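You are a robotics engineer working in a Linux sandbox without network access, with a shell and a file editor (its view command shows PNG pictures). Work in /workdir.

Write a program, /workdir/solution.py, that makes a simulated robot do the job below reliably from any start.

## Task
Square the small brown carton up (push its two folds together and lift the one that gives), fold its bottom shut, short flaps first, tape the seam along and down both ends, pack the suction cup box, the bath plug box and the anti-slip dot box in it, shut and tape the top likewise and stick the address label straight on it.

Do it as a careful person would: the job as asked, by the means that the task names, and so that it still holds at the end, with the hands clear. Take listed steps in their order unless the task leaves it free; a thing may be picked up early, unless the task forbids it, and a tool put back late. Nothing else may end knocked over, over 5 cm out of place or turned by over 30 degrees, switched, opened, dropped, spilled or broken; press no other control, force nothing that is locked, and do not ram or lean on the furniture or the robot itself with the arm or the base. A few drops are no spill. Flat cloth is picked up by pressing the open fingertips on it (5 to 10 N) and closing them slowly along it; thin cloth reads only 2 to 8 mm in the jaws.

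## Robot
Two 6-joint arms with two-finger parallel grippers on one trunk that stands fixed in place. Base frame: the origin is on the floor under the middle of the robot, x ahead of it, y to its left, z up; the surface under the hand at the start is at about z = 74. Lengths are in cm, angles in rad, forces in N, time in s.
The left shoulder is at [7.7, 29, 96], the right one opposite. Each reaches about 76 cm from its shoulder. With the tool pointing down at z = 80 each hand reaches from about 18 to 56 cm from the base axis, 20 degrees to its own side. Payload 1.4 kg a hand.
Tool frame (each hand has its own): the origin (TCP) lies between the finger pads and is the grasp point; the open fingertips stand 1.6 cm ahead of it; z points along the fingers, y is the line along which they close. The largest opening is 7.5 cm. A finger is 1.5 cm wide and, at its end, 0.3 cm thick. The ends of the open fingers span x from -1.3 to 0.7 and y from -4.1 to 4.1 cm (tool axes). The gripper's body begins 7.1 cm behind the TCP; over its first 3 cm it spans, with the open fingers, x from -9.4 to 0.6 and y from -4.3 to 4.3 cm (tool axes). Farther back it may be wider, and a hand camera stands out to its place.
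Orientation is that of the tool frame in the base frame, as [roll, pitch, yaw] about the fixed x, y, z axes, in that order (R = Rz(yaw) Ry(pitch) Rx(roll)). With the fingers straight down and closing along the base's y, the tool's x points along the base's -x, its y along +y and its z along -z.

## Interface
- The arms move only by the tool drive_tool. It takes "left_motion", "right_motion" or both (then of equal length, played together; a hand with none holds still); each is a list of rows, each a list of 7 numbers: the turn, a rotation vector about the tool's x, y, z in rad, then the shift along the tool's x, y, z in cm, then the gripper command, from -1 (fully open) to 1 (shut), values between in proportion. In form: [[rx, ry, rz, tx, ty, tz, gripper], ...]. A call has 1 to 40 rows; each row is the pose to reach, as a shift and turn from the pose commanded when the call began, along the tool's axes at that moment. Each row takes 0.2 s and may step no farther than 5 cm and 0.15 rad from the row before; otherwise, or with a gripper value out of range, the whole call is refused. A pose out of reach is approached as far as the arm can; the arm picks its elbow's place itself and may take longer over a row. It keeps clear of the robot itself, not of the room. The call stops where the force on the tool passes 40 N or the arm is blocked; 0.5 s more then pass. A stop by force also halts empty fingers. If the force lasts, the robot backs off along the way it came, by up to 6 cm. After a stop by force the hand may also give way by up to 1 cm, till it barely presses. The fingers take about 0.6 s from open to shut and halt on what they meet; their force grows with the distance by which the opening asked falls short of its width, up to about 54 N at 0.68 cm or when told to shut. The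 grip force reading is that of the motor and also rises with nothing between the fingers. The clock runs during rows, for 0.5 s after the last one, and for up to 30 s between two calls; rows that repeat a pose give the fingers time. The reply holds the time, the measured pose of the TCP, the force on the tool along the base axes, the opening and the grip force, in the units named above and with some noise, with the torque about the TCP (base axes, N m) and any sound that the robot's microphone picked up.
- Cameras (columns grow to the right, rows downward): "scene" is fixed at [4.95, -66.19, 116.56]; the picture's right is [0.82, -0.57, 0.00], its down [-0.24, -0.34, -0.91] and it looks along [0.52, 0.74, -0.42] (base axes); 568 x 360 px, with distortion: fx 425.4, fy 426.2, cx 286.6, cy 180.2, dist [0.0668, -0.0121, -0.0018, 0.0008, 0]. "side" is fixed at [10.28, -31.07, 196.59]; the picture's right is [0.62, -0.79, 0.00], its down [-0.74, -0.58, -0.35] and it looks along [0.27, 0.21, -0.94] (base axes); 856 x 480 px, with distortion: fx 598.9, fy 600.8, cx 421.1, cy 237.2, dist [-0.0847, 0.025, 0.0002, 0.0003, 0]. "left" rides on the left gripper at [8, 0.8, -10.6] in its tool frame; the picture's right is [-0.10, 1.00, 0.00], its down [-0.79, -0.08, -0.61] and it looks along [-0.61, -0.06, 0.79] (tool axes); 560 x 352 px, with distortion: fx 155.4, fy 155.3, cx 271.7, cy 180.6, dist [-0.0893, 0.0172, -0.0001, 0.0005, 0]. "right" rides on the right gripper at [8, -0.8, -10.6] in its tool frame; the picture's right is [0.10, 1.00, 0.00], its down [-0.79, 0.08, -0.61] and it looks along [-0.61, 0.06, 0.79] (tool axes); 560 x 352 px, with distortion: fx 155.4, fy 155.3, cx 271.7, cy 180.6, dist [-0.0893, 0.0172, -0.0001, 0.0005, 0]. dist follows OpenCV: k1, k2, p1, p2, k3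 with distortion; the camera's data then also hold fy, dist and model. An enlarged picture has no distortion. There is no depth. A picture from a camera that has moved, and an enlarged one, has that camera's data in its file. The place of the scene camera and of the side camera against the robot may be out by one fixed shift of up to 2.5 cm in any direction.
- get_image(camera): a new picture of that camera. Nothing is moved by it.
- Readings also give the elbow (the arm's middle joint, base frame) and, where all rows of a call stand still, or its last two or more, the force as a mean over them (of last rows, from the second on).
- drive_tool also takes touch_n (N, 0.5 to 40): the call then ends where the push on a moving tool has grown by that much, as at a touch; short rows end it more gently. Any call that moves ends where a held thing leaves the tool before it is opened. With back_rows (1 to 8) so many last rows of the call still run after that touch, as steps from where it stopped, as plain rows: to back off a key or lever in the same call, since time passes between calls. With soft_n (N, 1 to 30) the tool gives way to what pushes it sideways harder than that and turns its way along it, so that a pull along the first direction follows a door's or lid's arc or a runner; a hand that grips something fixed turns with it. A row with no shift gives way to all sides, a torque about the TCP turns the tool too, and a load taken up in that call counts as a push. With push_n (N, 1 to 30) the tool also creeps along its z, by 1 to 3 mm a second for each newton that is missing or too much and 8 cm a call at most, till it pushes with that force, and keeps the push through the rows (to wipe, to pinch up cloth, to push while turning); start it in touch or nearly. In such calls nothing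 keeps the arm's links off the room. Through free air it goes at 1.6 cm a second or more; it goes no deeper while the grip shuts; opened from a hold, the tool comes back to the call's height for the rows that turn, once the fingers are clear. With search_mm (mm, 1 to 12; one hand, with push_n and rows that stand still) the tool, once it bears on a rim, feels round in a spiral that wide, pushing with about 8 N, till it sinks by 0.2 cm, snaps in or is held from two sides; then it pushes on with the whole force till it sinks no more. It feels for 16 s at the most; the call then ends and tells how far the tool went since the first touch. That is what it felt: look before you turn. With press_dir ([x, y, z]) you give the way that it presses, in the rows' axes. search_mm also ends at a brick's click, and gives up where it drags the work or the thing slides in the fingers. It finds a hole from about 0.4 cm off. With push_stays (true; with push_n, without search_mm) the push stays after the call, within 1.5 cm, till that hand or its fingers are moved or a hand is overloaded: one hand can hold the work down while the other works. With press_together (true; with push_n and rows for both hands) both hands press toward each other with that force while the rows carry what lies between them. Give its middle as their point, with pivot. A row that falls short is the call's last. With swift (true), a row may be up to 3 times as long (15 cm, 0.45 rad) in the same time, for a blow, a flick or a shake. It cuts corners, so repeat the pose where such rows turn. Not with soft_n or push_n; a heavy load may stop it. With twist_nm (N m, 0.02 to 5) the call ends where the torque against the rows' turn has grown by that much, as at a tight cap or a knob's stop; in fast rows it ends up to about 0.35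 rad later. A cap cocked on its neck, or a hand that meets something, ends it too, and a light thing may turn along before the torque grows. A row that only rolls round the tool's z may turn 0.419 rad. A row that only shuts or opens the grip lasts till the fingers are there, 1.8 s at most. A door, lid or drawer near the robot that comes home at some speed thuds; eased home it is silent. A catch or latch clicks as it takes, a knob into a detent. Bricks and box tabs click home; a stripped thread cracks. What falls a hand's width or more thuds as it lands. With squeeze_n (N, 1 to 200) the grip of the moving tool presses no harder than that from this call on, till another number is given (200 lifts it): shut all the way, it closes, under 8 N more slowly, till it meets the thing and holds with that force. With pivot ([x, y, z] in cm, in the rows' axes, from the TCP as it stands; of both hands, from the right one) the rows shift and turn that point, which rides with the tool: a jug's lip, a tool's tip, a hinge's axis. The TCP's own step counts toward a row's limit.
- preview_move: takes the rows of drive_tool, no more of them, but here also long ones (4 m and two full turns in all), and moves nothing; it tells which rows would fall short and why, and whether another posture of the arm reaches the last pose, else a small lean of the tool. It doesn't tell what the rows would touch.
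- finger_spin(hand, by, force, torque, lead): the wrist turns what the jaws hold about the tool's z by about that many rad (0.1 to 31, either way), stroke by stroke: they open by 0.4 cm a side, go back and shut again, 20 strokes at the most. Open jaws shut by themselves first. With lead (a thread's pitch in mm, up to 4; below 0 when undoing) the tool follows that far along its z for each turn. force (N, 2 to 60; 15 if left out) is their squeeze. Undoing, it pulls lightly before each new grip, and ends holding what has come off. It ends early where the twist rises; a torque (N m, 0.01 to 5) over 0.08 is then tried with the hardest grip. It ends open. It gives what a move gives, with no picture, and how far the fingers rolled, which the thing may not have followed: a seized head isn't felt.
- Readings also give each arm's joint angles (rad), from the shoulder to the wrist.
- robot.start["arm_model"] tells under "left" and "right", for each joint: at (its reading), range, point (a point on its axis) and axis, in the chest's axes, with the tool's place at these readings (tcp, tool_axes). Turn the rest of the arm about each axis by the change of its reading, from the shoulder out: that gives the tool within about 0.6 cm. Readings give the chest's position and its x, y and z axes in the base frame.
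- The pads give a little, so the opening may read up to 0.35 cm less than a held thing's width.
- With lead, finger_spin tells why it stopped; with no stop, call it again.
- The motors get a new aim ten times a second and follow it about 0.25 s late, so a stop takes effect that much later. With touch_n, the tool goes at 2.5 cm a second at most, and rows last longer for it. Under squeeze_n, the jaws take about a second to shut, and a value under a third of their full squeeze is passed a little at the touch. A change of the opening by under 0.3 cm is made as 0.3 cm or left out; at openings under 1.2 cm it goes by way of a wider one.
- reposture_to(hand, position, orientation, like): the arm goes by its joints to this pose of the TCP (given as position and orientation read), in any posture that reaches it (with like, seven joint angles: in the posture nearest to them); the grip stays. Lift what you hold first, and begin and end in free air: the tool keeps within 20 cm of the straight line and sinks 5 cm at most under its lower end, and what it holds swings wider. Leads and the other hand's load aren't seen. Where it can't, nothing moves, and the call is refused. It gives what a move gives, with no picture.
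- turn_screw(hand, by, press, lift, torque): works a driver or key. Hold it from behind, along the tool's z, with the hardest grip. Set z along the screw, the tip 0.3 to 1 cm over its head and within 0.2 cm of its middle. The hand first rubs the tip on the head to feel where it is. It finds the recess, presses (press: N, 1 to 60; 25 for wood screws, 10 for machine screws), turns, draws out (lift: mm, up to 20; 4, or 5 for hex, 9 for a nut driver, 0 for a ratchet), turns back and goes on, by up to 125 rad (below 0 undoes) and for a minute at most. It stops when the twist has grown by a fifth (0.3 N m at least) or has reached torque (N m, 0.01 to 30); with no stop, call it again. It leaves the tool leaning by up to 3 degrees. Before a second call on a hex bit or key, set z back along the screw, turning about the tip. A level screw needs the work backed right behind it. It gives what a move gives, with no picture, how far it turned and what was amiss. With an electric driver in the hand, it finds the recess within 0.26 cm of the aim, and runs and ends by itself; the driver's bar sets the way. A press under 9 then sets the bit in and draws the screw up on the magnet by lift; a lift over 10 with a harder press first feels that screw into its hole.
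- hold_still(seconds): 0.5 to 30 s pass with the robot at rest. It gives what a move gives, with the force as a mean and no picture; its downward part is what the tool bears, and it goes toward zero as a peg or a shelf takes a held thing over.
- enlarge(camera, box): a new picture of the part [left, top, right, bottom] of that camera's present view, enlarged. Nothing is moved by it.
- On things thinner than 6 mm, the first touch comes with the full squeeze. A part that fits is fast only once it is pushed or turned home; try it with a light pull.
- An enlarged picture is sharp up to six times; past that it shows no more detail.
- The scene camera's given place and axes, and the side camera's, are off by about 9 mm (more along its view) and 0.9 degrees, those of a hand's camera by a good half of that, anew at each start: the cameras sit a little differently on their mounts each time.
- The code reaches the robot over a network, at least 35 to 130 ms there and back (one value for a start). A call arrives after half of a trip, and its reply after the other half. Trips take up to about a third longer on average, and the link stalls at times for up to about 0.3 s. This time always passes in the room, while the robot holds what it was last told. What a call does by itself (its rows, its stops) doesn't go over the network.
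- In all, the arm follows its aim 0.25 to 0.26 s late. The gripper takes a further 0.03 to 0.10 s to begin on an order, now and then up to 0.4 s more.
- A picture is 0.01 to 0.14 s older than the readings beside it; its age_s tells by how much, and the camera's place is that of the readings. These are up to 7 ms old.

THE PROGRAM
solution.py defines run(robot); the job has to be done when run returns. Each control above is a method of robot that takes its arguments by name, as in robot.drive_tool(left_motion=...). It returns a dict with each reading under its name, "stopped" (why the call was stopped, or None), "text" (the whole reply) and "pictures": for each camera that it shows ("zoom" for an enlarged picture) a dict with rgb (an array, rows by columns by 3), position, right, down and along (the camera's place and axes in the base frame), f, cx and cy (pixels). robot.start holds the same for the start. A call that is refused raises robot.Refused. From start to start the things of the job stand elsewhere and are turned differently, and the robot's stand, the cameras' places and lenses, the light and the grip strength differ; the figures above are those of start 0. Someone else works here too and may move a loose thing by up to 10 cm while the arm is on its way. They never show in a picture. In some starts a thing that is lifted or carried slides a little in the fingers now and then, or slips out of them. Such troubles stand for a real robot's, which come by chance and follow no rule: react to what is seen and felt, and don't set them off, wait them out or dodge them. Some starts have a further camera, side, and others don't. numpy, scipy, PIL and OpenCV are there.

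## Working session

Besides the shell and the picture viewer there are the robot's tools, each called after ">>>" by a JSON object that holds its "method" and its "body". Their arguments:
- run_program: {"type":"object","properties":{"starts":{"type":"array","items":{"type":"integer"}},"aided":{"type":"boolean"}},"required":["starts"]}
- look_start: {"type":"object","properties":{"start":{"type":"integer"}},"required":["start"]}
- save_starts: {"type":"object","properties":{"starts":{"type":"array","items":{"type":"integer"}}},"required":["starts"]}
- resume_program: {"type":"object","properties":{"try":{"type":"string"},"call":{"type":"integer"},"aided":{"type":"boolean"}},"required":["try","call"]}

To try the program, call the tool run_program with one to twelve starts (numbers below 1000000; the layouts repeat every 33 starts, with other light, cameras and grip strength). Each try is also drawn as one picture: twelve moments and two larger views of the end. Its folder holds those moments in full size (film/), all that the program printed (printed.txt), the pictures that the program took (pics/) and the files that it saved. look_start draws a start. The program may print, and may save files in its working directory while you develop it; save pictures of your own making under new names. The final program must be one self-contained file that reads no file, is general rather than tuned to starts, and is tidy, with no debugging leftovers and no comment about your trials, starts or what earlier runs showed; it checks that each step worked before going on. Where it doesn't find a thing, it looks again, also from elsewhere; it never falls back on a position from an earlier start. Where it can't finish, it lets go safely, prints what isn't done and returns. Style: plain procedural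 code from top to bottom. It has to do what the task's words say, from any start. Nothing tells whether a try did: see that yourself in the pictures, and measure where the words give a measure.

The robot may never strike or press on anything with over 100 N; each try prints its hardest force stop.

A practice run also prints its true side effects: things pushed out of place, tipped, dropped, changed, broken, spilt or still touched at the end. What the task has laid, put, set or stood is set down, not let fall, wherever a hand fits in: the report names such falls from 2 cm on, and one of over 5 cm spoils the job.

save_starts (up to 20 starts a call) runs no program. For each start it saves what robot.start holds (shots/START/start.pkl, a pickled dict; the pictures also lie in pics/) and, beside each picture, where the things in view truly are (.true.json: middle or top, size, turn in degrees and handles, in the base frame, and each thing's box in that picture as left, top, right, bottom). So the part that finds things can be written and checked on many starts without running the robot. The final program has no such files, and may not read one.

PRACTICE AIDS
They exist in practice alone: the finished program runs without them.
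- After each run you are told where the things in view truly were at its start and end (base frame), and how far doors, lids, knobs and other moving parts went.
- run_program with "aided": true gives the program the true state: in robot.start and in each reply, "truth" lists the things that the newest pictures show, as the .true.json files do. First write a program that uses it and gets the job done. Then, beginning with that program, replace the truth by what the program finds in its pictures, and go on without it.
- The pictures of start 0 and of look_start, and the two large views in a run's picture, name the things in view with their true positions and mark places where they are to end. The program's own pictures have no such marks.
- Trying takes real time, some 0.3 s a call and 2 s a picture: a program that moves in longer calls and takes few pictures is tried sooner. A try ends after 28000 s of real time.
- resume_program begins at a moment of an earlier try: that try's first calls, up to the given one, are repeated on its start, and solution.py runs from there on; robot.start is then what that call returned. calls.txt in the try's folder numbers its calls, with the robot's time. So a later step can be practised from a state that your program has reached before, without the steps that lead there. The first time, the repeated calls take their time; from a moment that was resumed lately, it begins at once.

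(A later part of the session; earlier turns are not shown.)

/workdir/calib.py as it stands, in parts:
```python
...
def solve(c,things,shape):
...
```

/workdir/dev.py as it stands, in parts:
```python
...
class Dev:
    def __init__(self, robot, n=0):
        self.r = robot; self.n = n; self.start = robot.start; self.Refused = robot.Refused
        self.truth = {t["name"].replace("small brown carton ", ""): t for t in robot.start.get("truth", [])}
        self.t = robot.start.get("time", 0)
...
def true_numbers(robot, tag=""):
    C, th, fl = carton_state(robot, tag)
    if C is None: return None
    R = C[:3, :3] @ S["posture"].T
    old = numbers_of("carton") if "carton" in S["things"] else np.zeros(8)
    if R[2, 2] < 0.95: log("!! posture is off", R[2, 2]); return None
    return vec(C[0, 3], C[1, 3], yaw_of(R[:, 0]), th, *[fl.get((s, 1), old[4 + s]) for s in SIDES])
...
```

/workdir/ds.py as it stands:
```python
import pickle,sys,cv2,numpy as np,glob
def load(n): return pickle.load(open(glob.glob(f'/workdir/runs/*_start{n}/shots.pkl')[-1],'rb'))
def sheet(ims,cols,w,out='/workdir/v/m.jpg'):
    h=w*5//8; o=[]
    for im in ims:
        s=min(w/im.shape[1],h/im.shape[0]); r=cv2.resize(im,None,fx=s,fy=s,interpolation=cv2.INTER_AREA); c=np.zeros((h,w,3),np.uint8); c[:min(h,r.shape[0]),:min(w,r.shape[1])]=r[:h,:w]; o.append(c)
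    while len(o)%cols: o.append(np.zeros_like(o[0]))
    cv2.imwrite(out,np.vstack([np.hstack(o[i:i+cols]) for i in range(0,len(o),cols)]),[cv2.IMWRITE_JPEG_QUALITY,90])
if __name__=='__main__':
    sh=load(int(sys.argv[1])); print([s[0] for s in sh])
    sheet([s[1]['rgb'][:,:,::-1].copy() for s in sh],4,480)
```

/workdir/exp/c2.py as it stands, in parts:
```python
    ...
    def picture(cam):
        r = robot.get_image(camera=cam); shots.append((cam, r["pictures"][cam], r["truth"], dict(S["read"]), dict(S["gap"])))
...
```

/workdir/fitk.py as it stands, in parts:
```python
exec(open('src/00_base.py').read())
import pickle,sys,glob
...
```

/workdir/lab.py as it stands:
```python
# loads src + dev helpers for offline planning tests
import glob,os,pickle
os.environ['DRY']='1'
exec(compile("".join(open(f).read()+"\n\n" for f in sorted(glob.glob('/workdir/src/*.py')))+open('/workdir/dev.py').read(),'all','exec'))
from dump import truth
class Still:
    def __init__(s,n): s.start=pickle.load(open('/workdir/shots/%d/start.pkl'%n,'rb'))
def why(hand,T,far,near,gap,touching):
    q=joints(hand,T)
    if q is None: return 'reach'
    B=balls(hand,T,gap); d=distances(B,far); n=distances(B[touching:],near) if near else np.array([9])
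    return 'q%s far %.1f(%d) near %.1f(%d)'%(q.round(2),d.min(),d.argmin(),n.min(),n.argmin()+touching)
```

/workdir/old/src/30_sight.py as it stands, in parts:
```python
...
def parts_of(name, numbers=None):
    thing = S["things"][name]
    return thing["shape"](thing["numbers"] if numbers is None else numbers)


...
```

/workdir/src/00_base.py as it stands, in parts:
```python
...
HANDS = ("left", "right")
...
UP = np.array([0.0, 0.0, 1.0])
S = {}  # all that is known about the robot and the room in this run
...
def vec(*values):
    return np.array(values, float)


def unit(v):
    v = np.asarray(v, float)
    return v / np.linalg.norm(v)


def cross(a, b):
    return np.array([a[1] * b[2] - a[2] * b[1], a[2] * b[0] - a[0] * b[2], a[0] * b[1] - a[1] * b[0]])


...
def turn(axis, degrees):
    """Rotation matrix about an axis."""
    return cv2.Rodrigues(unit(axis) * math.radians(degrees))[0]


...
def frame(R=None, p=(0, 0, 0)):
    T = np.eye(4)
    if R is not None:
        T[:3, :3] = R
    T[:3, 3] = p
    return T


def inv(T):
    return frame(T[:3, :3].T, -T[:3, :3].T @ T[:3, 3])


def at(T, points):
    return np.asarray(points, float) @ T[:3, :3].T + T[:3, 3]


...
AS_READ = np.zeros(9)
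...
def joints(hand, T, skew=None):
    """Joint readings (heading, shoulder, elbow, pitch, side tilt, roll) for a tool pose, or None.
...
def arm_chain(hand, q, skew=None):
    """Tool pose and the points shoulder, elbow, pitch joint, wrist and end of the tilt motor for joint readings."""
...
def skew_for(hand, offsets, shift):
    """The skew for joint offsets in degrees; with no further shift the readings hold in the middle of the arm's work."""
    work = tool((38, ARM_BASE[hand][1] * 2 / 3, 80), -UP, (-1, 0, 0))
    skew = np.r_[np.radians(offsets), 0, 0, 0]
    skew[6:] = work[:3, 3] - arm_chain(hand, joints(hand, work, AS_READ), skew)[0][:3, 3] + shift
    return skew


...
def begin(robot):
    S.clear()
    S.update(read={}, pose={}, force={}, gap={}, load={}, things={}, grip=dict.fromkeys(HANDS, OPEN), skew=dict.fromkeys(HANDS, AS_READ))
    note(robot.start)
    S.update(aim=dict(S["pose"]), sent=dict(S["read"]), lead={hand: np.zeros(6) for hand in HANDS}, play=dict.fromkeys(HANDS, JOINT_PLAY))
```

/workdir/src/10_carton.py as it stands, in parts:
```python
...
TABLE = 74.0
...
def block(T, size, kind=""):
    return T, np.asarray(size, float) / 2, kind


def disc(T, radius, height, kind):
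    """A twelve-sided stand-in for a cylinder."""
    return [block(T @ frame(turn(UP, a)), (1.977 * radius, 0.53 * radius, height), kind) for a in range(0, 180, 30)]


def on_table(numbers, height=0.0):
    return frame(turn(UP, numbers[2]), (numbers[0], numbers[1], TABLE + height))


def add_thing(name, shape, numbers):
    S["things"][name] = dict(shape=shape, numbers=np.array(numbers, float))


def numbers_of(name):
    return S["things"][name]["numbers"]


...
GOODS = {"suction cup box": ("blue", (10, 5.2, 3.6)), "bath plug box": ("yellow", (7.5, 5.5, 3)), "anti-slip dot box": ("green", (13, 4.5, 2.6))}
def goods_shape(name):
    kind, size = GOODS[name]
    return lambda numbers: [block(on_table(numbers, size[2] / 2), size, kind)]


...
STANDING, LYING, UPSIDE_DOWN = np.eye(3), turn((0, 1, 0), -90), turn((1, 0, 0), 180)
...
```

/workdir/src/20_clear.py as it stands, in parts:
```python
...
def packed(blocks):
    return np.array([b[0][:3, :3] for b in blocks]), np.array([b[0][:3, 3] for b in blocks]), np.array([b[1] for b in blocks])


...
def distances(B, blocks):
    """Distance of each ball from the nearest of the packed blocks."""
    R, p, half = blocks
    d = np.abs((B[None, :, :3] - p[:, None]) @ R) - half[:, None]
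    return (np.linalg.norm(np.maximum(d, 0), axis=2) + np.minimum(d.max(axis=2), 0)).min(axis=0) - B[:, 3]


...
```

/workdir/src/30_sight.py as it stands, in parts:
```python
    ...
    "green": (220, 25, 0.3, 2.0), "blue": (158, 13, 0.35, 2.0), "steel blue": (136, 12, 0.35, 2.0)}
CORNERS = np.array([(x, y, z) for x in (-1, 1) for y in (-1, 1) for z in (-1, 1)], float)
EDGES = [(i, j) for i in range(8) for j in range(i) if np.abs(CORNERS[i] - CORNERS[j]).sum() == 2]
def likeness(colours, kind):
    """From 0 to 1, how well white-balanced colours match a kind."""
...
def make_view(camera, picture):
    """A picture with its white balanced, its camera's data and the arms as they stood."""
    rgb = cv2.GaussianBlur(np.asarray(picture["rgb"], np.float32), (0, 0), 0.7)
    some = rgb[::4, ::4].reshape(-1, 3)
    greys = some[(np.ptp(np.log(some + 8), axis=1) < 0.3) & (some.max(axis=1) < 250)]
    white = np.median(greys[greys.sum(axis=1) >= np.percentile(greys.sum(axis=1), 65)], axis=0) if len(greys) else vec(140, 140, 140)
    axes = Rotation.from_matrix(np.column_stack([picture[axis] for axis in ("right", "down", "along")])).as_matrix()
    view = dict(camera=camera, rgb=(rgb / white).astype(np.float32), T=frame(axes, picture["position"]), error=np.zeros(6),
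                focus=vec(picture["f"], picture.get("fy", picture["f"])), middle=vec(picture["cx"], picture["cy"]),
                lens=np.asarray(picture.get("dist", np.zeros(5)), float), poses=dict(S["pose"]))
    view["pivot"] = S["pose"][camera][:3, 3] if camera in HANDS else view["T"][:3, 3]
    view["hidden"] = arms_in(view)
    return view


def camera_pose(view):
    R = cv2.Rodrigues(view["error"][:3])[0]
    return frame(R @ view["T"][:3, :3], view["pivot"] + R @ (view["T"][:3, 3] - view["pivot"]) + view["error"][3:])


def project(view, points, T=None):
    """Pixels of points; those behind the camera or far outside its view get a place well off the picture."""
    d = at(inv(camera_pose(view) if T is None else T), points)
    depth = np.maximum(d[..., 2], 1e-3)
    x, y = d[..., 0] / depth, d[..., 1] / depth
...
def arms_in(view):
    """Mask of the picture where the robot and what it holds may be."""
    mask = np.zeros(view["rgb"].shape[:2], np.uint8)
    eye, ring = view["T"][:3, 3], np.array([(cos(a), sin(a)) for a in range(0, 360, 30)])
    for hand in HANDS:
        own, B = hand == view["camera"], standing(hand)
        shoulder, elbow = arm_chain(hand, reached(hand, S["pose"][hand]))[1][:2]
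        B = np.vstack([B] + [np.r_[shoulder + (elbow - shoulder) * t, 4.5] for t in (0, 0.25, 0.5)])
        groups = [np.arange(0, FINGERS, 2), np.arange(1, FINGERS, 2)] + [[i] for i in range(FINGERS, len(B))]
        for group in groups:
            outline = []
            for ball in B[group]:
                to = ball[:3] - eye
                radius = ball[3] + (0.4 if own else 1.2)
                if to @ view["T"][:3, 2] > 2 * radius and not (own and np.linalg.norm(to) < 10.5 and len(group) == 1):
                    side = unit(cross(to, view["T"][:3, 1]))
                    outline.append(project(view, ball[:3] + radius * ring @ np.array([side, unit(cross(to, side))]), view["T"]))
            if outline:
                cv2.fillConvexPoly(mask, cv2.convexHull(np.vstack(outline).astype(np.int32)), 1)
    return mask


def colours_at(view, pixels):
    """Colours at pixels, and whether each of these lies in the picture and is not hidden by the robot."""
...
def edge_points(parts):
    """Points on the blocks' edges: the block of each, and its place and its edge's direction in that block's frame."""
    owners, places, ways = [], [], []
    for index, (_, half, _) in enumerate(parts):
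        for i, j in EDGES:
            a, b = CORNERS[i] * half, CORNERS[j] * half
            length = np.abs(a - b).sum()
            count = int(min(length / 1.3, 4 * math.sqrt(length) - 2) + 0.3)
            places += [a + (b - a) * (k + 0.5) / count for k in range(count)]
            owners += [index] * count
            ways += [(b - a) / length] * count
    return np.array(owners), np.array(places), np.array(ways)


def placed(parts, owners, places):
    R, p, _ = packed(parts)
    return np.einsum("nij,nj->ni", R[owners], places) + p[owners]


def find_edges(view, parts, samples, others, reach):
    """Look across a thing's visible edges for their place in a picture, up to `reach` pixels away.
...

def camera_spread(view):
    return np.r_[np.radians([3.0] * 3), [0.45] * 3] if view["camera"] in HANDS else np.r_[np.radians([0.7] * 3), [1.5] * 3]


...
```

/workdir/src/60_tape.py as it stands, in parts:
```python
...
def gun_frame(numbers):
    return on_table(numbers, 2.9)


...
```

View /workdir/v/m.jpg

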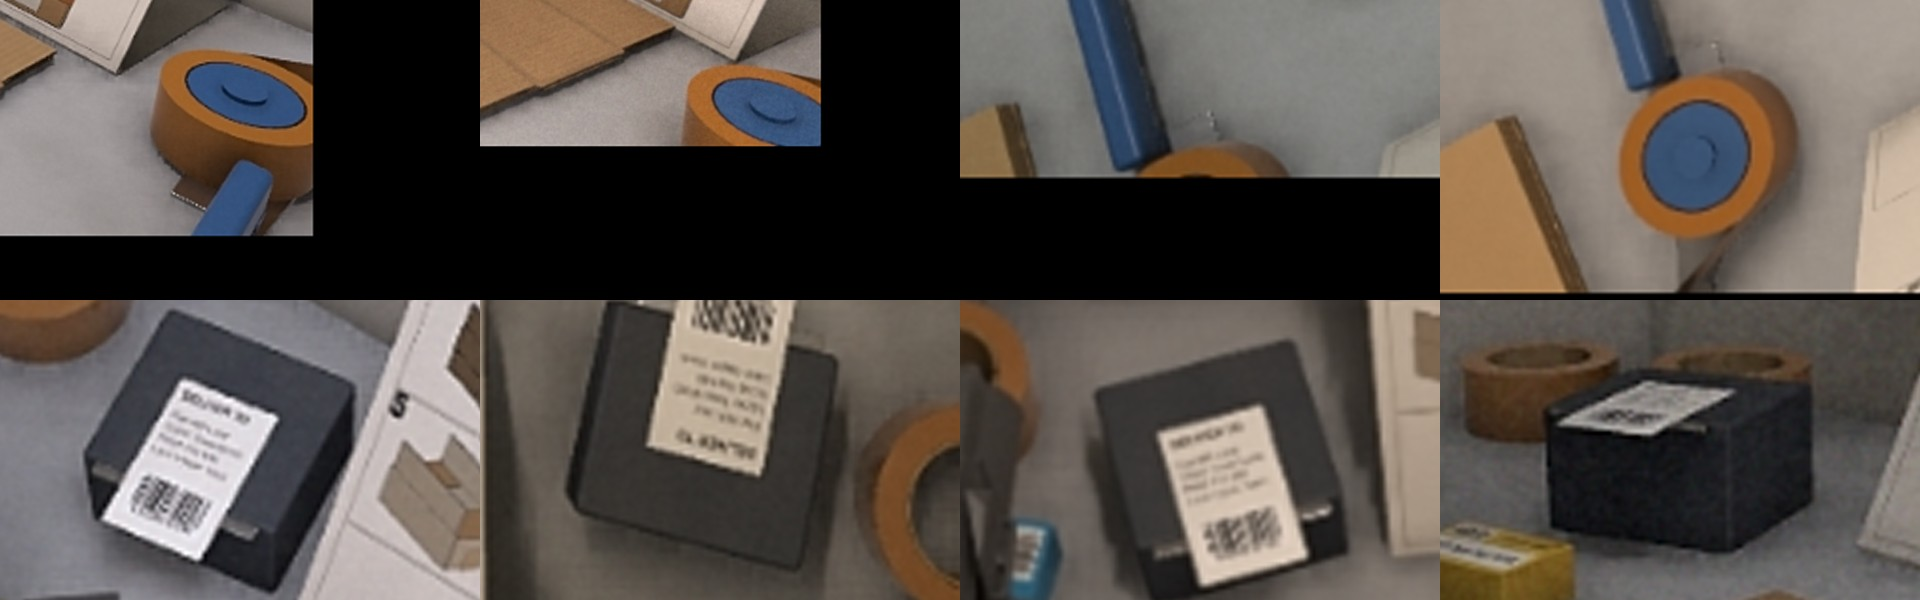

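```bash
cd /workdir && cp -r src old/src_ctx7 && python3 - <<'E'
s=open('src/30_sight.py').read()
s=s.replace('''    view = dict(camera=camera, rgb=(rgb / white).astype(np.float32), T=frame(axes, picture["position"]), error=np.zeros(6),
                focus=vec(picture["f"], picture.get("fy", picture["f"])), middle=vec(picture["cx"], picture["cy"]),
                lens=np.asarray(picture.get("dist", np.zeros(5)), float), poses=dict(S["pose"]))
    view["pivot"] = S["pose"][camera][:3, 3] if camera in HANDS else view["T"][:3, 3]
    view["hidden"] = arms_in(view)
    return view


def camera_pose(view):
    R = cv2.Rodrigues(view["error"][:3])[0]
    return frame(R @ view["T"][:3, :3], view["pivot"] + R @ (view["T"][:3, 3] - view["pivot"]) + view["error"][3:])


def project(view, points, T=None):
    """Pixels of points; those behind the camera or far outside its view get a place well off the picture."""
    d = at(inv(camera_pose(view) if T is None else T), points)
''','''    view = dict(camera=camera, rgb=(rgb / white).astype(np.float32), mount=frame(axes, picture["position"]), numbers=np.zeros(6),
                focus=vec(picture["f"], picture.get("fy", picture["f"])), middle=vec(picture["cx"], picture["cy"]),
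                lens=np.asarray(picture.get("dist", np.zeros(5)), float))
    if camera in HANDS:
        view.update(mount=inv(S["read"][camera]) @ view["mount"], joints=joints(camera, S["read"][camera], AS_READ))
    S["cameras"].setdefault(camera, dict(numbers=np.zeros(15 if camera in HANDS else 6)))
    view["T"] = camera_pose(view)
    view["hidden"] = arms_in(view)
    return view


def nudge(numbers):
    """The pose for a turn in degrees and a shift."""
    return frame(cv2.Rodrigues(np.radians(numbers[:3]))[0], numbers[3:6])


def camera_pose(view, numbers=None):
    """A camera's numbers are the error of its mount and, for a hand's camera, its arm's joint offsets and shift."""
    numbers = S["cameras"][view["camera"]]["numbers"] if numbers is None else numbers
    T = view["mount"] @ nudge(numbers) @ nudge(view["numbers"])
    if view["camera"] in HANDS:
        return arm_chain(view["camera"], view["joints"], skew_for(view["camera"], numbers[6:12], numbers[12:]))[0] @ T
    return T


def project(view, points):
    """Pixels of points; those behind the camera or far outside its view get a place well off the picture."""
    d = at(inv(view["T"]), points)
''')
s=s.replace('''unit(cross(to, side))]), view["T"]))''','''unit(cross(to, side))])))''')
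s=s[:s.index('def camera_spread')]+'''def camera_slopes(view):
    """How a view's own numbers would have to change to stand in for each of its camera's."""
    numbers = S["cameras"][view["camera"]]["numbers"]
    steps = [inv(view["T"]) @ camera_pose(view, numbers + 0.01 * axis) for axis in np.eye(len(numbers))]
    return np.array([np.r_[np.degrees([D[2, 1], D[0, 2], D[1, 0]]), D[:3, 3]] for D in steps]).T / 0.01


def fit(views, spreads, reaches=(14, 9, 6, 4, 3), calibrate=False):
    """Adjust things, each within about its spread, and the views' errors to the edges in the pictures.

    Each thing is left with the doubt in its numbers, the count of its outline's points in view and the share of them found."""
    things, cameras = S["things"], sorted({view["camera"] for view in views}) if calibrate else []
    owners = [things[name] for name in spreads] + views + [S["cameras"][camera] for camera in cameras]
    starts = np.cumsum([0] + [len(owner["numbers"]) for owner in owners])
    columns = {id(owner): slice(a, b) for owner, a, b in zip(owners, starts, starts[1:])}
    expected = np.r_[np.concatenate([numbers_of(name) for name in spreads]), np.zeros(starts[-1] - starts[len(spreads)])]
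    spread = 1e-4 + np.concatenate(list(spreads.values()) + [VIEW_SPREAD[view["camera"] in HANDS] for view in views]
                                   + [CAMERA_SPREAD[camera in HANDS] for camera in cameras])
    samples = {name: edge_points(parts_of(name)) for name in spreads}
    for reach in reaches:
        parts, rows, misses, weights = {name: parts_of(name) for name in things}, [], [], []
        for name in spreads:
            P, found_count, count = placed(parts[name], *samples[name][:2]), 0, 0
            slopes = np.stack([placed(parts_of(name, numbers_of(name) + 0.01 * axis), *samples[name][:2]) - P for axis in np.eye(len(spreads[name]))], 2) / 0.01
            others = [part for key, more in parts.items() if key != name for part in more]
            for view in views:
                use, normals, found, worth, outline = find_edges(view, parts[name], samples[name], others, reach)
                here = (normals * project(view, P[use])).sum(axis=1)
                pull = np.column_stack([((normals * project(view, P[use] + 0.01 * axis)).sum(axis=1) - here) / 0.01 for axis in np.eye(3)])
                row, own_pull = np.zeros((len(use), starts[-1])), pull @ view["T"][:3, :3]
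                row[:, columns[id(things[name])]] = np.einsum("ni,nij->nj", pull, slopes[use])
                row[:, columns[id(view)]] = -np.hstack([np.radians(np.cross(at(inv(view["T"]), P[use]), own_pull)), own_pull])
                if calibrate:
                    row[:, columns[id(S["cameras"][view["camera"]])]] = row[:, columns[id(view)]] @ camera_slopes(view)
                blur = np.hypot(1, 0.12 * np.linalg.norm(pull, axis=1))
                rows, misses, weights = rows + [row / blur[:, None]], misses + [(found - here) / blur], weights + [worth]
                found_count, count = found_count + ((np.abs(found - here) < 2 * blur) & (worth > 0.15))[outline].sum(), count + outline.sum()
            things[name].update(count=count, share=found_count / max(count, 1))
        J, miss, weight = np.vstack(rows), np.concatenate(misses), np.concatenate(weights)
        now, step = np.concatenate([owner["numbers"] for owner in owners]), np.zeros(starts[-1])
        for scale in (0.6, 0.4, 0.25, 0.2, 0.2):
            w = weight / (1 + ((miss - J @ step) / (scale * reach)) ** 2) ** 2 / (reach / 2.5) ** 2
            normal = (J.T * w) @ J + np.diag(spread ** -2.0)
            step = np.linalg.solve(normal, (J.T * w) @ miss + (expected - now) / spread ** 2)
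        doubt = np.sqrt(np.diag(np.linalg.inv(normal)))
        for owner in owners:
            owner.update(numbers=(now + step)[columns[id(owner)]], doubt=doubt[columns[id(owner)]])
        for view in views:
            view["T"] = camera_pose(view)


def colour_map(views, kind, points):
    """How far the views agree that points have a colour."""
    total, count = 0.0, 0.3
    for view in views:
        colours, shown = colours_at(view, project(view, points))
        away = np.linalg.norm(points - view["T"][:3, 3], axis=-1)
        weight = shown * np.clip(view["focus"][0] * (view["T"][2, 3] - TABLE) / away ** 2 / 2, 0.05, 1)
        total, count = total + weight * likeness(colours, kind), count + weight
    return total / count


def marks(parts):
    """For each colour of some blocks, points just within their rims and just outside, with the weight of each."""
    found = {}
    for kind in {kind for _, _, kind in parts if kind}:
        alike, rings = [part for part in parts if part[2] == kind], {1: [], -1: []}
        band = np.clip(0.2 * max(half[:2].min() for _, half, _ in alike), 0.7, 2.5)
        for (T, half, _), sign in product(alike, rings):
            a, b = np.maximum(half[:2] - sign * band, 0.1)
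            xs, ys = (np.linspace(-end, end, 2 + int(end / band / 1.5)) for end in (a, b))
            heights = (-half[2], half[2]) if half[2] > 1 else (half[2],)
            rings[sign] += list(at(T, list(product(xs, (-b, b), heights)) + list(product((-a, a), ys[1:-1], heights))))
        outer = [point for point in rings[-1] if distances(np.r_[point, 0][None], packed(alike))[0] > 0.6 * band]
        found[kind] = np.array(rings[1] + outer), np.r_[np.full(len(rings[1]), 1 / len(rings[1])), np.full(len(outer), -1 / len(outer))]
    return found


def search(views, parts, middle, reach, yaws):
    """The likeliest few x, y and turn, within reach of a place, for blocks that are given at zero."""
    wanted = marks(parts)
    rim = int(max(np.linalg.norm(points[:, :2], axis=1).max() for points, _ in wanted.values())) + 2
    grid = np.stack(np.meshgrid(*[np.arange(-reach - rim, reach + rim + 1.0)] * 2, [0.0], indexing="ij"), -1)[:, :, 0] + (*middle[:2], 0)
    scores = np.zeros((len(yaws), 2 * reach + 1, 2 * reach + 1))
    for kind, (points, weights) in wanted.items():
        maps = {height: colour_map(views, kind, grid + UP * height) for height in set(points[:, 2].round())}
        for score, yaw in zip(scores, yaws):
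            for (x, y, z), weight in zip((points @ turn(UP, yaw).T + (rim, rim, 0)).round().astype(int), weights / len(wanted)):
                score += weight * maps[z][x:x + 2 * reach + 1, y:y + 2 * reach + 1]
    best = scores.max(axis=0)
    peaks = sorted(np.argwhere(best == cv2.dilate(best, np.ones((9, 9)))), key=lambda peak: -best[tuple(peak)])
    return [(best[x, y], vec(middle[0] + x - reach, middle[1] + y - reach, yaws[scores[:, x, y].argmax()])) for x, y in peaks[:4]]
'''
s=s.replace('''CORNERS = np''','''CAMERA_SPREAD = (np.repeat((0.7, 1.5), 3), np.r_[np.repeat((0.35, 0.4), 3), 0.3, 0.8, 1.5, 3, 1.2, 1.8, 0.3, 0.3, 0.3])  # fixed, on a hand
VIEW_SPREAD = (np.repeat((0.03, 0.05), 3), np.repeat((0.4, 0.15), 3))
CORNERS = np''',1)
s=s.replace('''    for index, (_, half, _) in enumerate(parts):
        for i, j in EDGES:''','''    for index, (_, half, kind) in enumerate(parts):
        for i, j in EDGES if kind else ():''')
open('src/30_sight.py','w').write(s)
s=open('src/00_base.py').read()
s=s.replace("load={}, things={}, grip","load={}, things={}, cameras={}, grip")
open('src/00_base.py','w').write(s)
E
cat > see.py <<'E'
# offline helpers on the survey datasets
exec(open('/workdir/lab.py').read())
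from ds import load, sheet
def views_of(n, count=99):
    begin(Still(0)); V=[]; T={}
    for cam,pic,tr_,read,gap in load(n)[:count]:
        S['read']=dict(read); S['pose']=dict(read); S['aim']=dict(read); S['gap']=dict(gap)
        V.append(make_view(cam,pic))
    for s in load(n):
        for t in s[2]: T[t['name'].replace('small brown carton ','')]=t
    return V,T
def draw(view,names=None,reach=4,scale=2):
    im=cv2.resize(np.clip(view['rgb'][:,:,::-1]*190,0,255).astype(np.uint8),None,fx=scale,fy=scale,interpolation=cv2.INTER_CUBIC)
    im[cv2.resize(view['hidden'],None,fx=scale,fy=scale,interpolation=0)>0,0]=90
    parts={k:parts_of(k) for k in S['things']}
    for k in names or parts:
        if not any(p[2] for p in parts[k]): continue
        sm=edge_points(parts[k]); P=placed(parts[k],*sm[:2])
        use,nr,found,worth,outline=find_edges(view,parts[k],sm,[p for j in parts if j!=k for p in parts[j]],reach)
        for p,w,o in zip(project(view,P[use]),worth,outline):
            cv2.circle(im,tuple(int(v) for v in ((p+.5)*scale-.5)*4),6,((0,255,0) if w>.15 else (0,0,255)) if o else (255,255,0),-1,cv2.LINE_AA,2)
    return im
def crop(view,im,P,r,scale=2):
    u=project(view,np.array([P],float))[0]*scale; k=view['focus'][0]*r/np.linalg.norm(np.array(P)-view['T'][:3,3])*scale
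    M=np.array([[k/240,0,u[0]-k],[0,k/240,u[1]-k*5/8]]); return cv2.warpAffine(im,M,(480,300),flags=cv2.WARP_INVERSE_MAP|cv2.INTER_LINEAR)
class Tr: 
    def __init__(s,T): s.truth=T
SETS=(33,34,36,40,42,44,45,47,49,59)
E
cat > k1.py <<'E'
exec(open('see.py').read())
for n in SETS:
    V,T=views_of(n,8); t0=time.time()
    S['posture'],S['lower flaps']=LYING,0
    true=true_numbers(Tr(T))
    found=search(V,[block(frame(None,(0,0,74.5)),(25.3,37,1),'card')],(42,0),35,np.arange(-90,90,6)); t1=time.time()
    add_thing('carton',carton_shape,(*found[0][1],2,0,0,0,0))
    fit(V,{'carton':(3,3,6,0,0,0,0,0)},(36,26,18,12,8,5,4),True)
    print(n,true[:4],'|',[(round(a,2),b) for a,b in found[:2]],'|',numbers_of('carton')[:3]-true[:3],'share %.2f'%S['things']['carton']['share'],S['cameras']['left']['numbers'][6:12].round(1),S['cameras']['right']['numbers'][6:12].round(1),'%.1f %.1f'%(t1-t0,time.time()-t1))
E
python3 k1.py
```

```text
33 [ 44.6  -14.31   2.66   2.  ] | [(np.float64(0.66), array([ 45., -13.,   0.])), (np.float64(0.22), array([ 53.,  35., -60.]))] | [-0.06  0.47  0.51] share 0.97 [-0.  -0.1 -0.7 -3.6 -0.5  1.3] [-0.   0.1  0.5  0.6 -0.1 -0.3] 0.0 0.5
34 [47.77 10.26 39.77  2.  ] | [(np.float64(0.68), array([48., 10., 42.])), (np.float64(0.2), array([77., 34., 48.]))] | [ 0.15  0.05 -0.09] share 0.96 [ 0.  -0.1 -0.7  1.5  0.2  2.6] [ 0.  -0.3 -0.8 -1.7  0.6 -1.5] 0.0 0.5
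36 [ 51.14 -15.62  -1.38   2.  ] | [(np.float64(0.73), array([ 50., -14.,   0.])), (np.float64(0.31), array([ 50., -29.,   0.]))] | [-0.39  0.24 -0.4 ] share 0.99 [-0.1 -0.4 -0.7 -1.4 -0.9  0.5] [ 0.  -0.   0.4  1.7 -1.  -2.5] 0.0 0.5
40 [ 46.85 -23.74  -6.54   2.  ] | [(np.float64(0.85), array([ 47., -23.,  -6.])), (np.float64(0.38), array([ 60., -25.,  -6.]))] | [-0.03  0.45  0.7 ] share 0.96 [-0.   0.  -0.3 -1.6  1.3  2.8] [-0.   0.   0.5  0.2 -1.   2.1] 0.0 0.5
42 [50.94 -8.07 -9.87  2.  ] | [(np.float64(0.61), array([ 50.,  -9., -12.])), (np.float64(0.17), array([72., 35., -6.]))] | [-0.09  0.01  0.24] share 0.97 [-0.  -0.1  0.1  1.6  2.2  1. ] [-0.   0.1  0.  -1.4  1.3  1.1] 0.0 0.5
44 [ 31.77 -22.95 -61.28   2.  ] | [(np.float64(0.71), array([ 29., -23., -60.])), (np.float64(0.19), array([ 74.,  -7., -84.]))] | [-0.77  0.15 -0.37] share 0.83 [ 0.  -0.1 -0.3  1.3 -0.2 -5.1] [-0.1 -0.  -0.4 -0.9 -0.4  3.2] 0.0 0.4
45 [ 38.29 -17.6   12.05   2.  ] | [(np.float64(0.82), array([ 38., -17.,  12.])), (np.float64(0.47), array([ 41., -31.,  12.]))] | [-0.   -0.19 -0.39] share 0.98 [ 0.   0.   0.4  2.2  0.  -0.1] [-0.  -0.3 -0.1 -0.8  0.6 -1.4] 0.0 0.5
47 [ 40.82 -24.2    4.31   2.  ] | [(np.float64(0.47), array([ 45., -27.,   6.])), (np.float64(0.43), array([ 41., -21.,   6.]))] | [0.87 0.15 0.43] share 0.94 [-0.1  0.1  0.3  0.8  0.7  2. ] [ 0.   0.1  0.5  8.3  0.8 -1.9] 0.0 0.5
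49 [37.7  -5.73 -6.8   2.  ] | [(np.float64(0.83), array([37., -7., -6.])), (np.float64(0.25), array([ 56.,  35., -30.]))] | [-0.12 -0.03 -0.27] share 0.96 [-0.1  0.1  0.3 -2.   1.  -0.5] [ 0.   0.1  0.   0.5  1.6 -0.8] 0.0 0.4
59 [ 37.66 -22.57  -6.2    2.  ] | [(np.float64(0.78), array([ 36., -22.,  -6.])), (np.float64(0.29), array([ 50., -23.,  -6.]))] | [-0.25 -0.32 -0.2 ] share 0.96 [ 0.   0.3  0.3 -1.2  0.2 -2.4] [ 0.  -0.2 -0.6 -2.6 -1.3 -1.7] 0.0 0.5
```

```bash
cd /workdir && cat > k2.py <<'E'
exec(open('see.py').read())
ims=[]
def gun_var(n):
    G=gun_frame(n)
    return disc(G@frame(None,(0,0,n[3])),n[4],n[5],'tape')+disc(G@frame(None,(0,0,n[3])),n[6],n[5]+0.1,'steel blue')+[block(G@frame(None,n[7:10]),n[10:13],'steel blue')]
def table_var(n): return [block(on_table(n,-1),(n[3],n[4],2),'white')]
def feeder_var(n):
    L = on_table(n, 7.5)
    return [block(L @ frame(None, (0, 0, 0.02)), (10, 6, 0.04), "white"), block(L @ frame(None, (n[3], 0, -7.5 / 2)), (n[4], n[5], 7.5), "dark")]
for n in SETS:
    V,T=views_of(n); t0=time.time()
    S['posture'],S['lower flaps']=LYING,0
    add_thing('carton',carton_shape,true_numbers(Tr(T))); sp={'carton':np.zeros(8)}
    for k in GOODS: add_thing(k,goods_shape(k),(*T[k]['centre'][:2],T[k]['yaw'])); sp[k]=(0,0,.3)
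    fit(V,sp,(36,26,18,12,8,5,4,3,3),True)
    print(n,*['%.2f'%S['things'][k]['share'] for k in sp],S['cameras']['left']['numbers'].round(1),S['cameras']['right']['numbers'].round(1))
    pickle.dump(S['cameras'],open(f'v/cams{n}.pkl','wb'))
    if 'blue tape gun' in T:
        t=T['blue tape gun']; c=at(on_table((*t['centre'][:2],t['yaw'])),(3.6,.75,0))
        add_thing('gun',gun_var,(*c[:2],t['yaw'],0,5.5,4.8,3.7,-12,-2.8,0,13,2.4,4))
        fit(V,dict(sp,gun=np.ones(13)),(8,5,4,3,3),True); g=numbers_of('gun'); print('   gun',g[:3]-(*c[:2],t['yaw']),g[3:],'%.2f'%S['things']['gun']['share'])
    t=T['address label']; add_thing('feeder',feeder_var,(*t['centre'][:2],t['yaw']+90,3.8,11,12))
    fit(V,dict(sp,feeder=np.ones(6)),(5,4,3,3),True); g=numbers_of('feeder'); print('   feeder',g[:3]-(*t['centre'][:2],t['yaw']+90),g[3:],'%.2f'%S['things']['feeder']['share'])
    if 'leaflet' in T:
        t=T['leaflet']; F=on_table((*t['centre'][:2],t['yaw']))
        for v in V:
            if n==59 and v['camera'] in('scene','side') or n==40 and v is V[1] or n==59 and any(v is V[i] for i in (4,5,7)):
                im=cv2.resize(np.clip(v['rgb'][:,:,::-1]*190,0,255).astype(np.uint8),None,fx=2,fy=2)
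                for p in product((-9.65,0,9.65),(-21,21),(0,26.5)): cv2.circle(im,tuple(int(a*2) for a in project(v,at(F,p))),3,(0,0,255),-1)
                ims.append(crop(v,im,at(F,(0,0,13)),45))
sheet(ims,3,480)
E
python3 k2.py
```

```text
33 0.96 0.61 0.70 0.69 [-0.   0.   0.   0.3  0.2  0.4  0.   0.3 -0.4 -4.1 -1.   1.8  0.  -0.4  0. ] [ 0.   0.1  0.1  0.   0.  -0.2  0.  -0.6  0.5  0.4 -0.6 -0.1  0.1  0.  -0.1]
   gun [ 0.01  0.07 -0.01] [ -0.08   5.5    4.8    3.7  -12.34  -2.8    0.52  13.     2.4    4.  ] 0.59
   feeder [ 0.16 -0.19  0.21] [ 3.81 11.   12.  ] 0.72
34 0.95 0.80 0.67 0.66 [ 0.1  0.2  0.2  0.4 -0.2 -1.8  0.  -0.5  0.4  0.8 -0.4  2.3 -0.2  0.3  0.2] [ 0.3  0.3  0.2 -0.  -0.1 -0.3  0.  -0.4 -0.8 -1.9  0.4 -1.9 -0.   0.   0. ]
   feeder [-0.14 -0.07  0.21] [ 4.06 11.   12.  ] 0.69
36 0.98 0.70 0.60 0.79 [-0.1 -0.1 -0.1  0.2 -0.4 -0.5  0.  -0.1 -0.  -2.1 -1.1  0.3  0.  -0.  -0. ] [ 0.1  0.1 -0.  -0.2  0.   0.1  0.1 -0.4  0.9  1.1 -1.  -2.8  0.2 -0.1 -0.2]
   gun [0.07 0.12 0.03] [  0.15   5.5    4.8    3.7  -12.33  -2.7    0.84  13.     2.4    4.  ] 0.56
   feeder [0.06 0.1  0.1 ] [ 3.94 11.   12.  ] 0.71
40 0.97 0.60 0.54 0.70 [-0.1  0.   0.1  0.3  0.2  0.5 -0.1  0.1  0.1 -2.3  1.4  3.6  0.1 -0.1 -0.1] [-0.2 -0.1  0.  -0.1  0.3  0.4  0.  -0.3  0.3  0.6 -1.7  2.5  0.2  0.1 -0.2]
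   gun [ 0.18  0.2  -0.1 ] [  0.1    5.5    4.8    3.7  -12.47  -2.62  -0.6   13.     2.4    4.  ] 0.51
   feeder [-0.38  0.24  0.08] [ 4.36 11.   12.  ] 0.68
42 0.97 0.67 0.70 0.64 [ 0.3  0.2  0.3 -0.   0.1  0.1 -0.1 -0.3  0.1  1.6  2.   1.1  0.1  0.2 -0.1] [-0.1  0.1  0.1  0.1  0.4  0.4 -0.  -0.1 -0.1 -1.1  1.3  1.   0.1  0.1 -0.1]
   gun [ 0.21  0.07 -0.44] [  0.05   5.5    4.8    3.7  -12.57  -2.48  -0.47  13.     2.4    4.  ] 0.59
   feeder [-0.08  0.04  0.1 ] [ 3.93 11.   12.  ] 0.70
44 0.80 0.59 0.43 0.59 [ 0.1  0.1 -0.2 -0.   0.  -0.1  0.1  0.  -0.1  1.1  0.1 -5.9 -0.   0.   0. ] [ 0.   0.1  0.2  0.2  0.2  0.  -0.   0.2  0.3 -2.1 -0.7  2.8  0.1 -0.   0. ]
   gun [0.25 0.28 0.09] [ -0.04   5.5    4.8    3.7  -12.41  -3.     0.25  13.     2.4    4.  ] 0.57
   feeder [ 0.08  0.06 -0.07] [ 3.85 11.   12.  ] 0.60
45 0.96 0.62 0.65 0.77 [ 0.5 -0.  -0.   0.2 -0.  -0.5  0.1 -0.4  0.4  2.6 -0.2 -0.5  0.1  0.3 -0.1] [-0.1  0.  -0.1  0.3  0.2 -0.2  0.  -0.7  0.4 -0.9  0.7 -1.9  0.   0.3 -0. ]
   gun [0.14 0.14 0.22] [ -0.11   5.5    4.8    3.7  -12.56  -2.69  -0.99  13.     2.4    4.  ] 0.52
   feeder [-0.    0.08 -0.05] [ 3.91 11.   12.  ] 0.70
47 0.89 0.58 0.69 0.72 [-0.2 -0.2  0.1 -0.6  0.6 -0.2 -0.1 -0.3  0.   2.   0.6  2.4 -0.   0.3  0. ] [ 0.1  0.2  0.1 -0.5 -0.1 -1.3 -0.  -0.1  0.6  9.3  1.2 -1.6 -0.7 -0.6  0.1]
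   feeder [-0.16  0.11  0.39] [ 4.07 11.   12.  ] 0.63
49 0.95 0.48 0.55 0.72 [-0.1  0.1  0.  -0.1  0.2  0.5 -0.1 -0.1  0.4 -1.8  1.  -0.6  0.1 -0.1 -0.1] [-0.1  0.3  0.1  0.2  0.6  0.5 -0.  -0.   0.   0.5  1.6 -1.2  0.  -0.  -0.1]
   gun [-0.08  0.06 -0.44] [  0.13   5.5    4.8    3.7  -12.16  -2.68  -0.89  13.     2.4    4.  ] 0.60
   feeder [-0.14 -0.28 -0.09] [ 4.14 11.   12.  ] 0.65
59 0.94 0.73 0.64 0.64 [-0.1 -0.2 -0.2 -0.7  0.5  0.6  0.1  0.   0.  -0.7  0.9 -2.5  0.1 -0.  -0.1] [-0.2 -0.1 -0.2 -0.1  0.   0.1  0.1 -0.   0.1 -3.3 -1.4 -2.   0.   0.2 -0.1]
   gun [ 0.16 -0.05 -0.41] [ -0.15   5.5    4.8    3.7  -12.49  -2.43  -0.76  13.     2.4    4.  ] 0.55
   feeder [0.01 0.15 0.26] [ 3.85 11.   12.  ] 0.69
```

View /workdir/v/m.jpg

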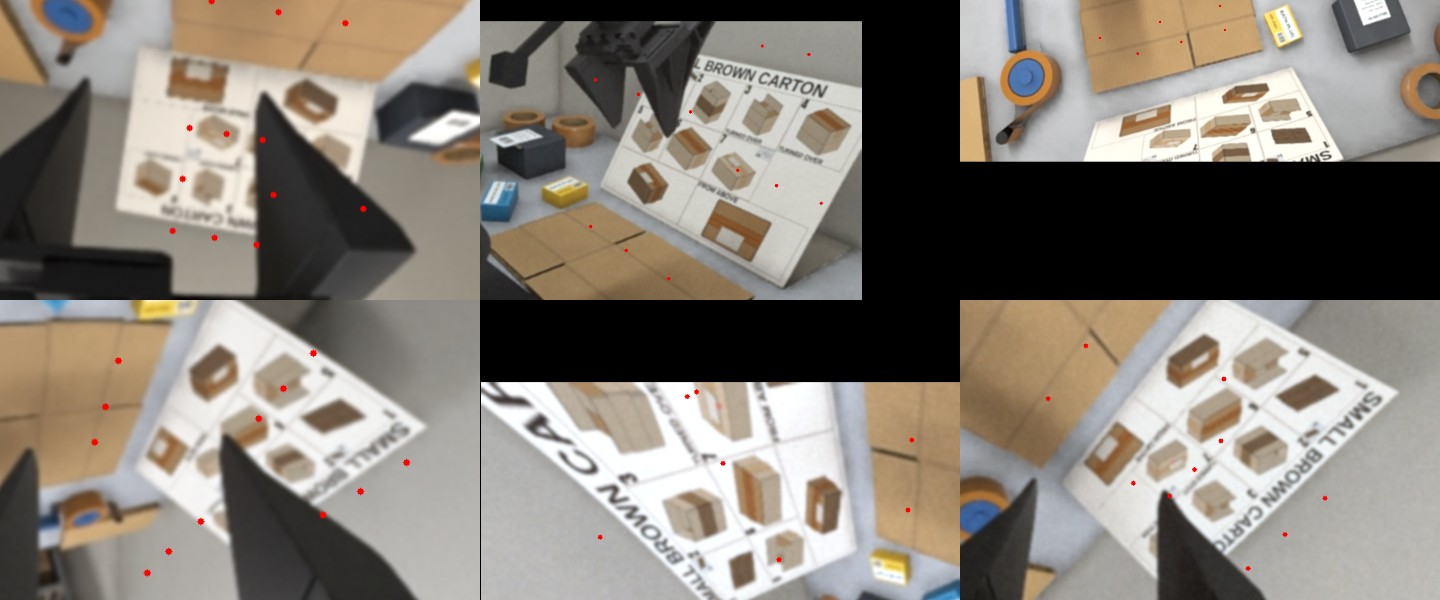

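```bash
cd /workdir && python3 - <<'E'
s=open('src/30_sight.py').read()
s=s.replace("places += [a + (b - a) * (k + 0.5) / count for k in range(count)]","places += [(a + (b - a) * (k + 0.5) / count) / half for k in range(count)]")
s=s.replace('''    R, p, _ = packed(parts)
    return np.einsum("nij,nj->ni", R[owners], places) + p[owners]''','''    R, p, half = packed(parts)
    return np.einsum("nij,nj->ni", R[owners], places * half[owners]) + p[owners]''')
s=s.replace("np.r_[np.repeat((0.35, 0.4), 3), 0.3,","vec(0.35, 0.35, 0.35, 0.4, 0.4, 0.9, 0.3,").replace("0.3, 0.3, 0.3])  # fixed","0.3, 0.3, 0.3))  # fixed")
open('src/30_sight.py','w').write(s)
E
sed -i "s/F=on_table((\*t\['centre'\]\[:2\],t\['yaw'\]))/F=on_table((*t['centre'][:2],t['yaw']+90))/" k2.py; python3 k2.py | grep -v '^[0-9]'; cp v/m.jpg v/m2.jpg
cat > k3.py <<'E'
exec(open('see.py').read())
ims=[]
for n in SETS:
    V,T=views_of(n); S['cameras']=pickle.load(open(f'v/cams{n}.pkl','rb'))
    for h in HANDS:
        W=[v for v in V if v['camera']==h]; v=W[0]
        im=np.max([w['rgb'] for w in W],axis=0)
        im=cv2.resize(np.clip(im[:,:,::-1]*200,0,255).astype(np.uint8),None,fx=2,fy=2)
        for num,col in ((np.zeros(6),(0,0,255)),(S['cameras'][h]['numbers'],(0,255,0))):
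            v['T']=v['mount']@nudge(num)
            for y in (-3.9,3.9): cv2.circle(im,tuple(int(a*2+.5) for a in project(v,vec(0.2,y,1.6))),3,col,-1)
        v['T']=v['mount']; c=project(v,vec(0,0,-2))*2
        ims.append(cv2.putText(im[int(c[1])-110:int(c[1])+230,int(c[0])-300:int(c[0])+300].copy(),f'{n}{h[0]}',(5,25),0,1,(255,0,0),2))
sheet(ims,5,360)
E
python3 k3.py
```

```text
   gun [-0.15  0.34 -0.14] [  0.13   5.26   4.7    3.63 -12.29  -2.66   0.08  12.71   1.78   2.94] 0.77
   feeder [ 0.01 -0.11  0.1 ] [ 3.74 10.36 11.72] 0.73
   feeder [-0.15 -0.07  0.18] [ 3.75 10.54 11.74] 0.71
   gun [-0.    0.22 -0.29] [  0.28   5.34   4.71   3.7  -12.33  -2.66   0.22  12.76   1.81   2.97] 0.75
   feeder [-0.01  0.06  0.07] [ 3.78 10.55 11.66] 0.75
   gun [ 0.12  0.31 -0.24] [  0.17   5.38   4.66   3.73 -12.4   -2.59   0.09  12.87   1.91   2.95] 0.63
   feeder [-0.39  0.17 -0.31] [ 4.09 10.5  11.63] 0.69
   gun [ 0.11  0.1  -0.31] [  0.05   5.3    4.87   3.65 -12.37  -2.67  -0.01  12.8    1.85   3.09] 0.75
   feeder [-0.06 -0.    0.07] [ 3.79 10.67 11.75] 0.71
   gun [0.33 0.44 0.01] [  0.14   5.34   4.8    3.69 -12.27  -2.84  -0.13  12.86   1.87   3.09] 0.64
   feeder [ 0.04  0.05 -0.15] [ 3.69 10.62 11.77] 0.60
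   gun [-0.13  0.43  0.26] [  0.13   5.35   4.73   3.73 -12.37  -2.69   0.04  12.89   1.85   2.96] 0.70
   feeder [ 0.03  0.05 -0.17] [ 3.71 10.66 11.69] 0.69
   feeder [-0.15  0.07  0.27] [ 3.79 10.52 11.68] 0.64
   gun [-0.02  0.03 -0.18] [  0.07   5.27   4.77   3.67 -12.25  -2.69  -0.09  12.81   1.97   2.75] 0.77
   feeder [-0.16 -0.27 -0.07] [ 3.79 10.39 11.71] 0.67
   gun [ 0.08 -0.02 -0.27] [  0.11   5.37   4.51   3.73 -12.39  -2.63  -0.03  12.86   1.74   2.98] 0.71
   feeder [-0.02  0.1   0.29] [ 3.71 10.72 11.75] 0.69
```

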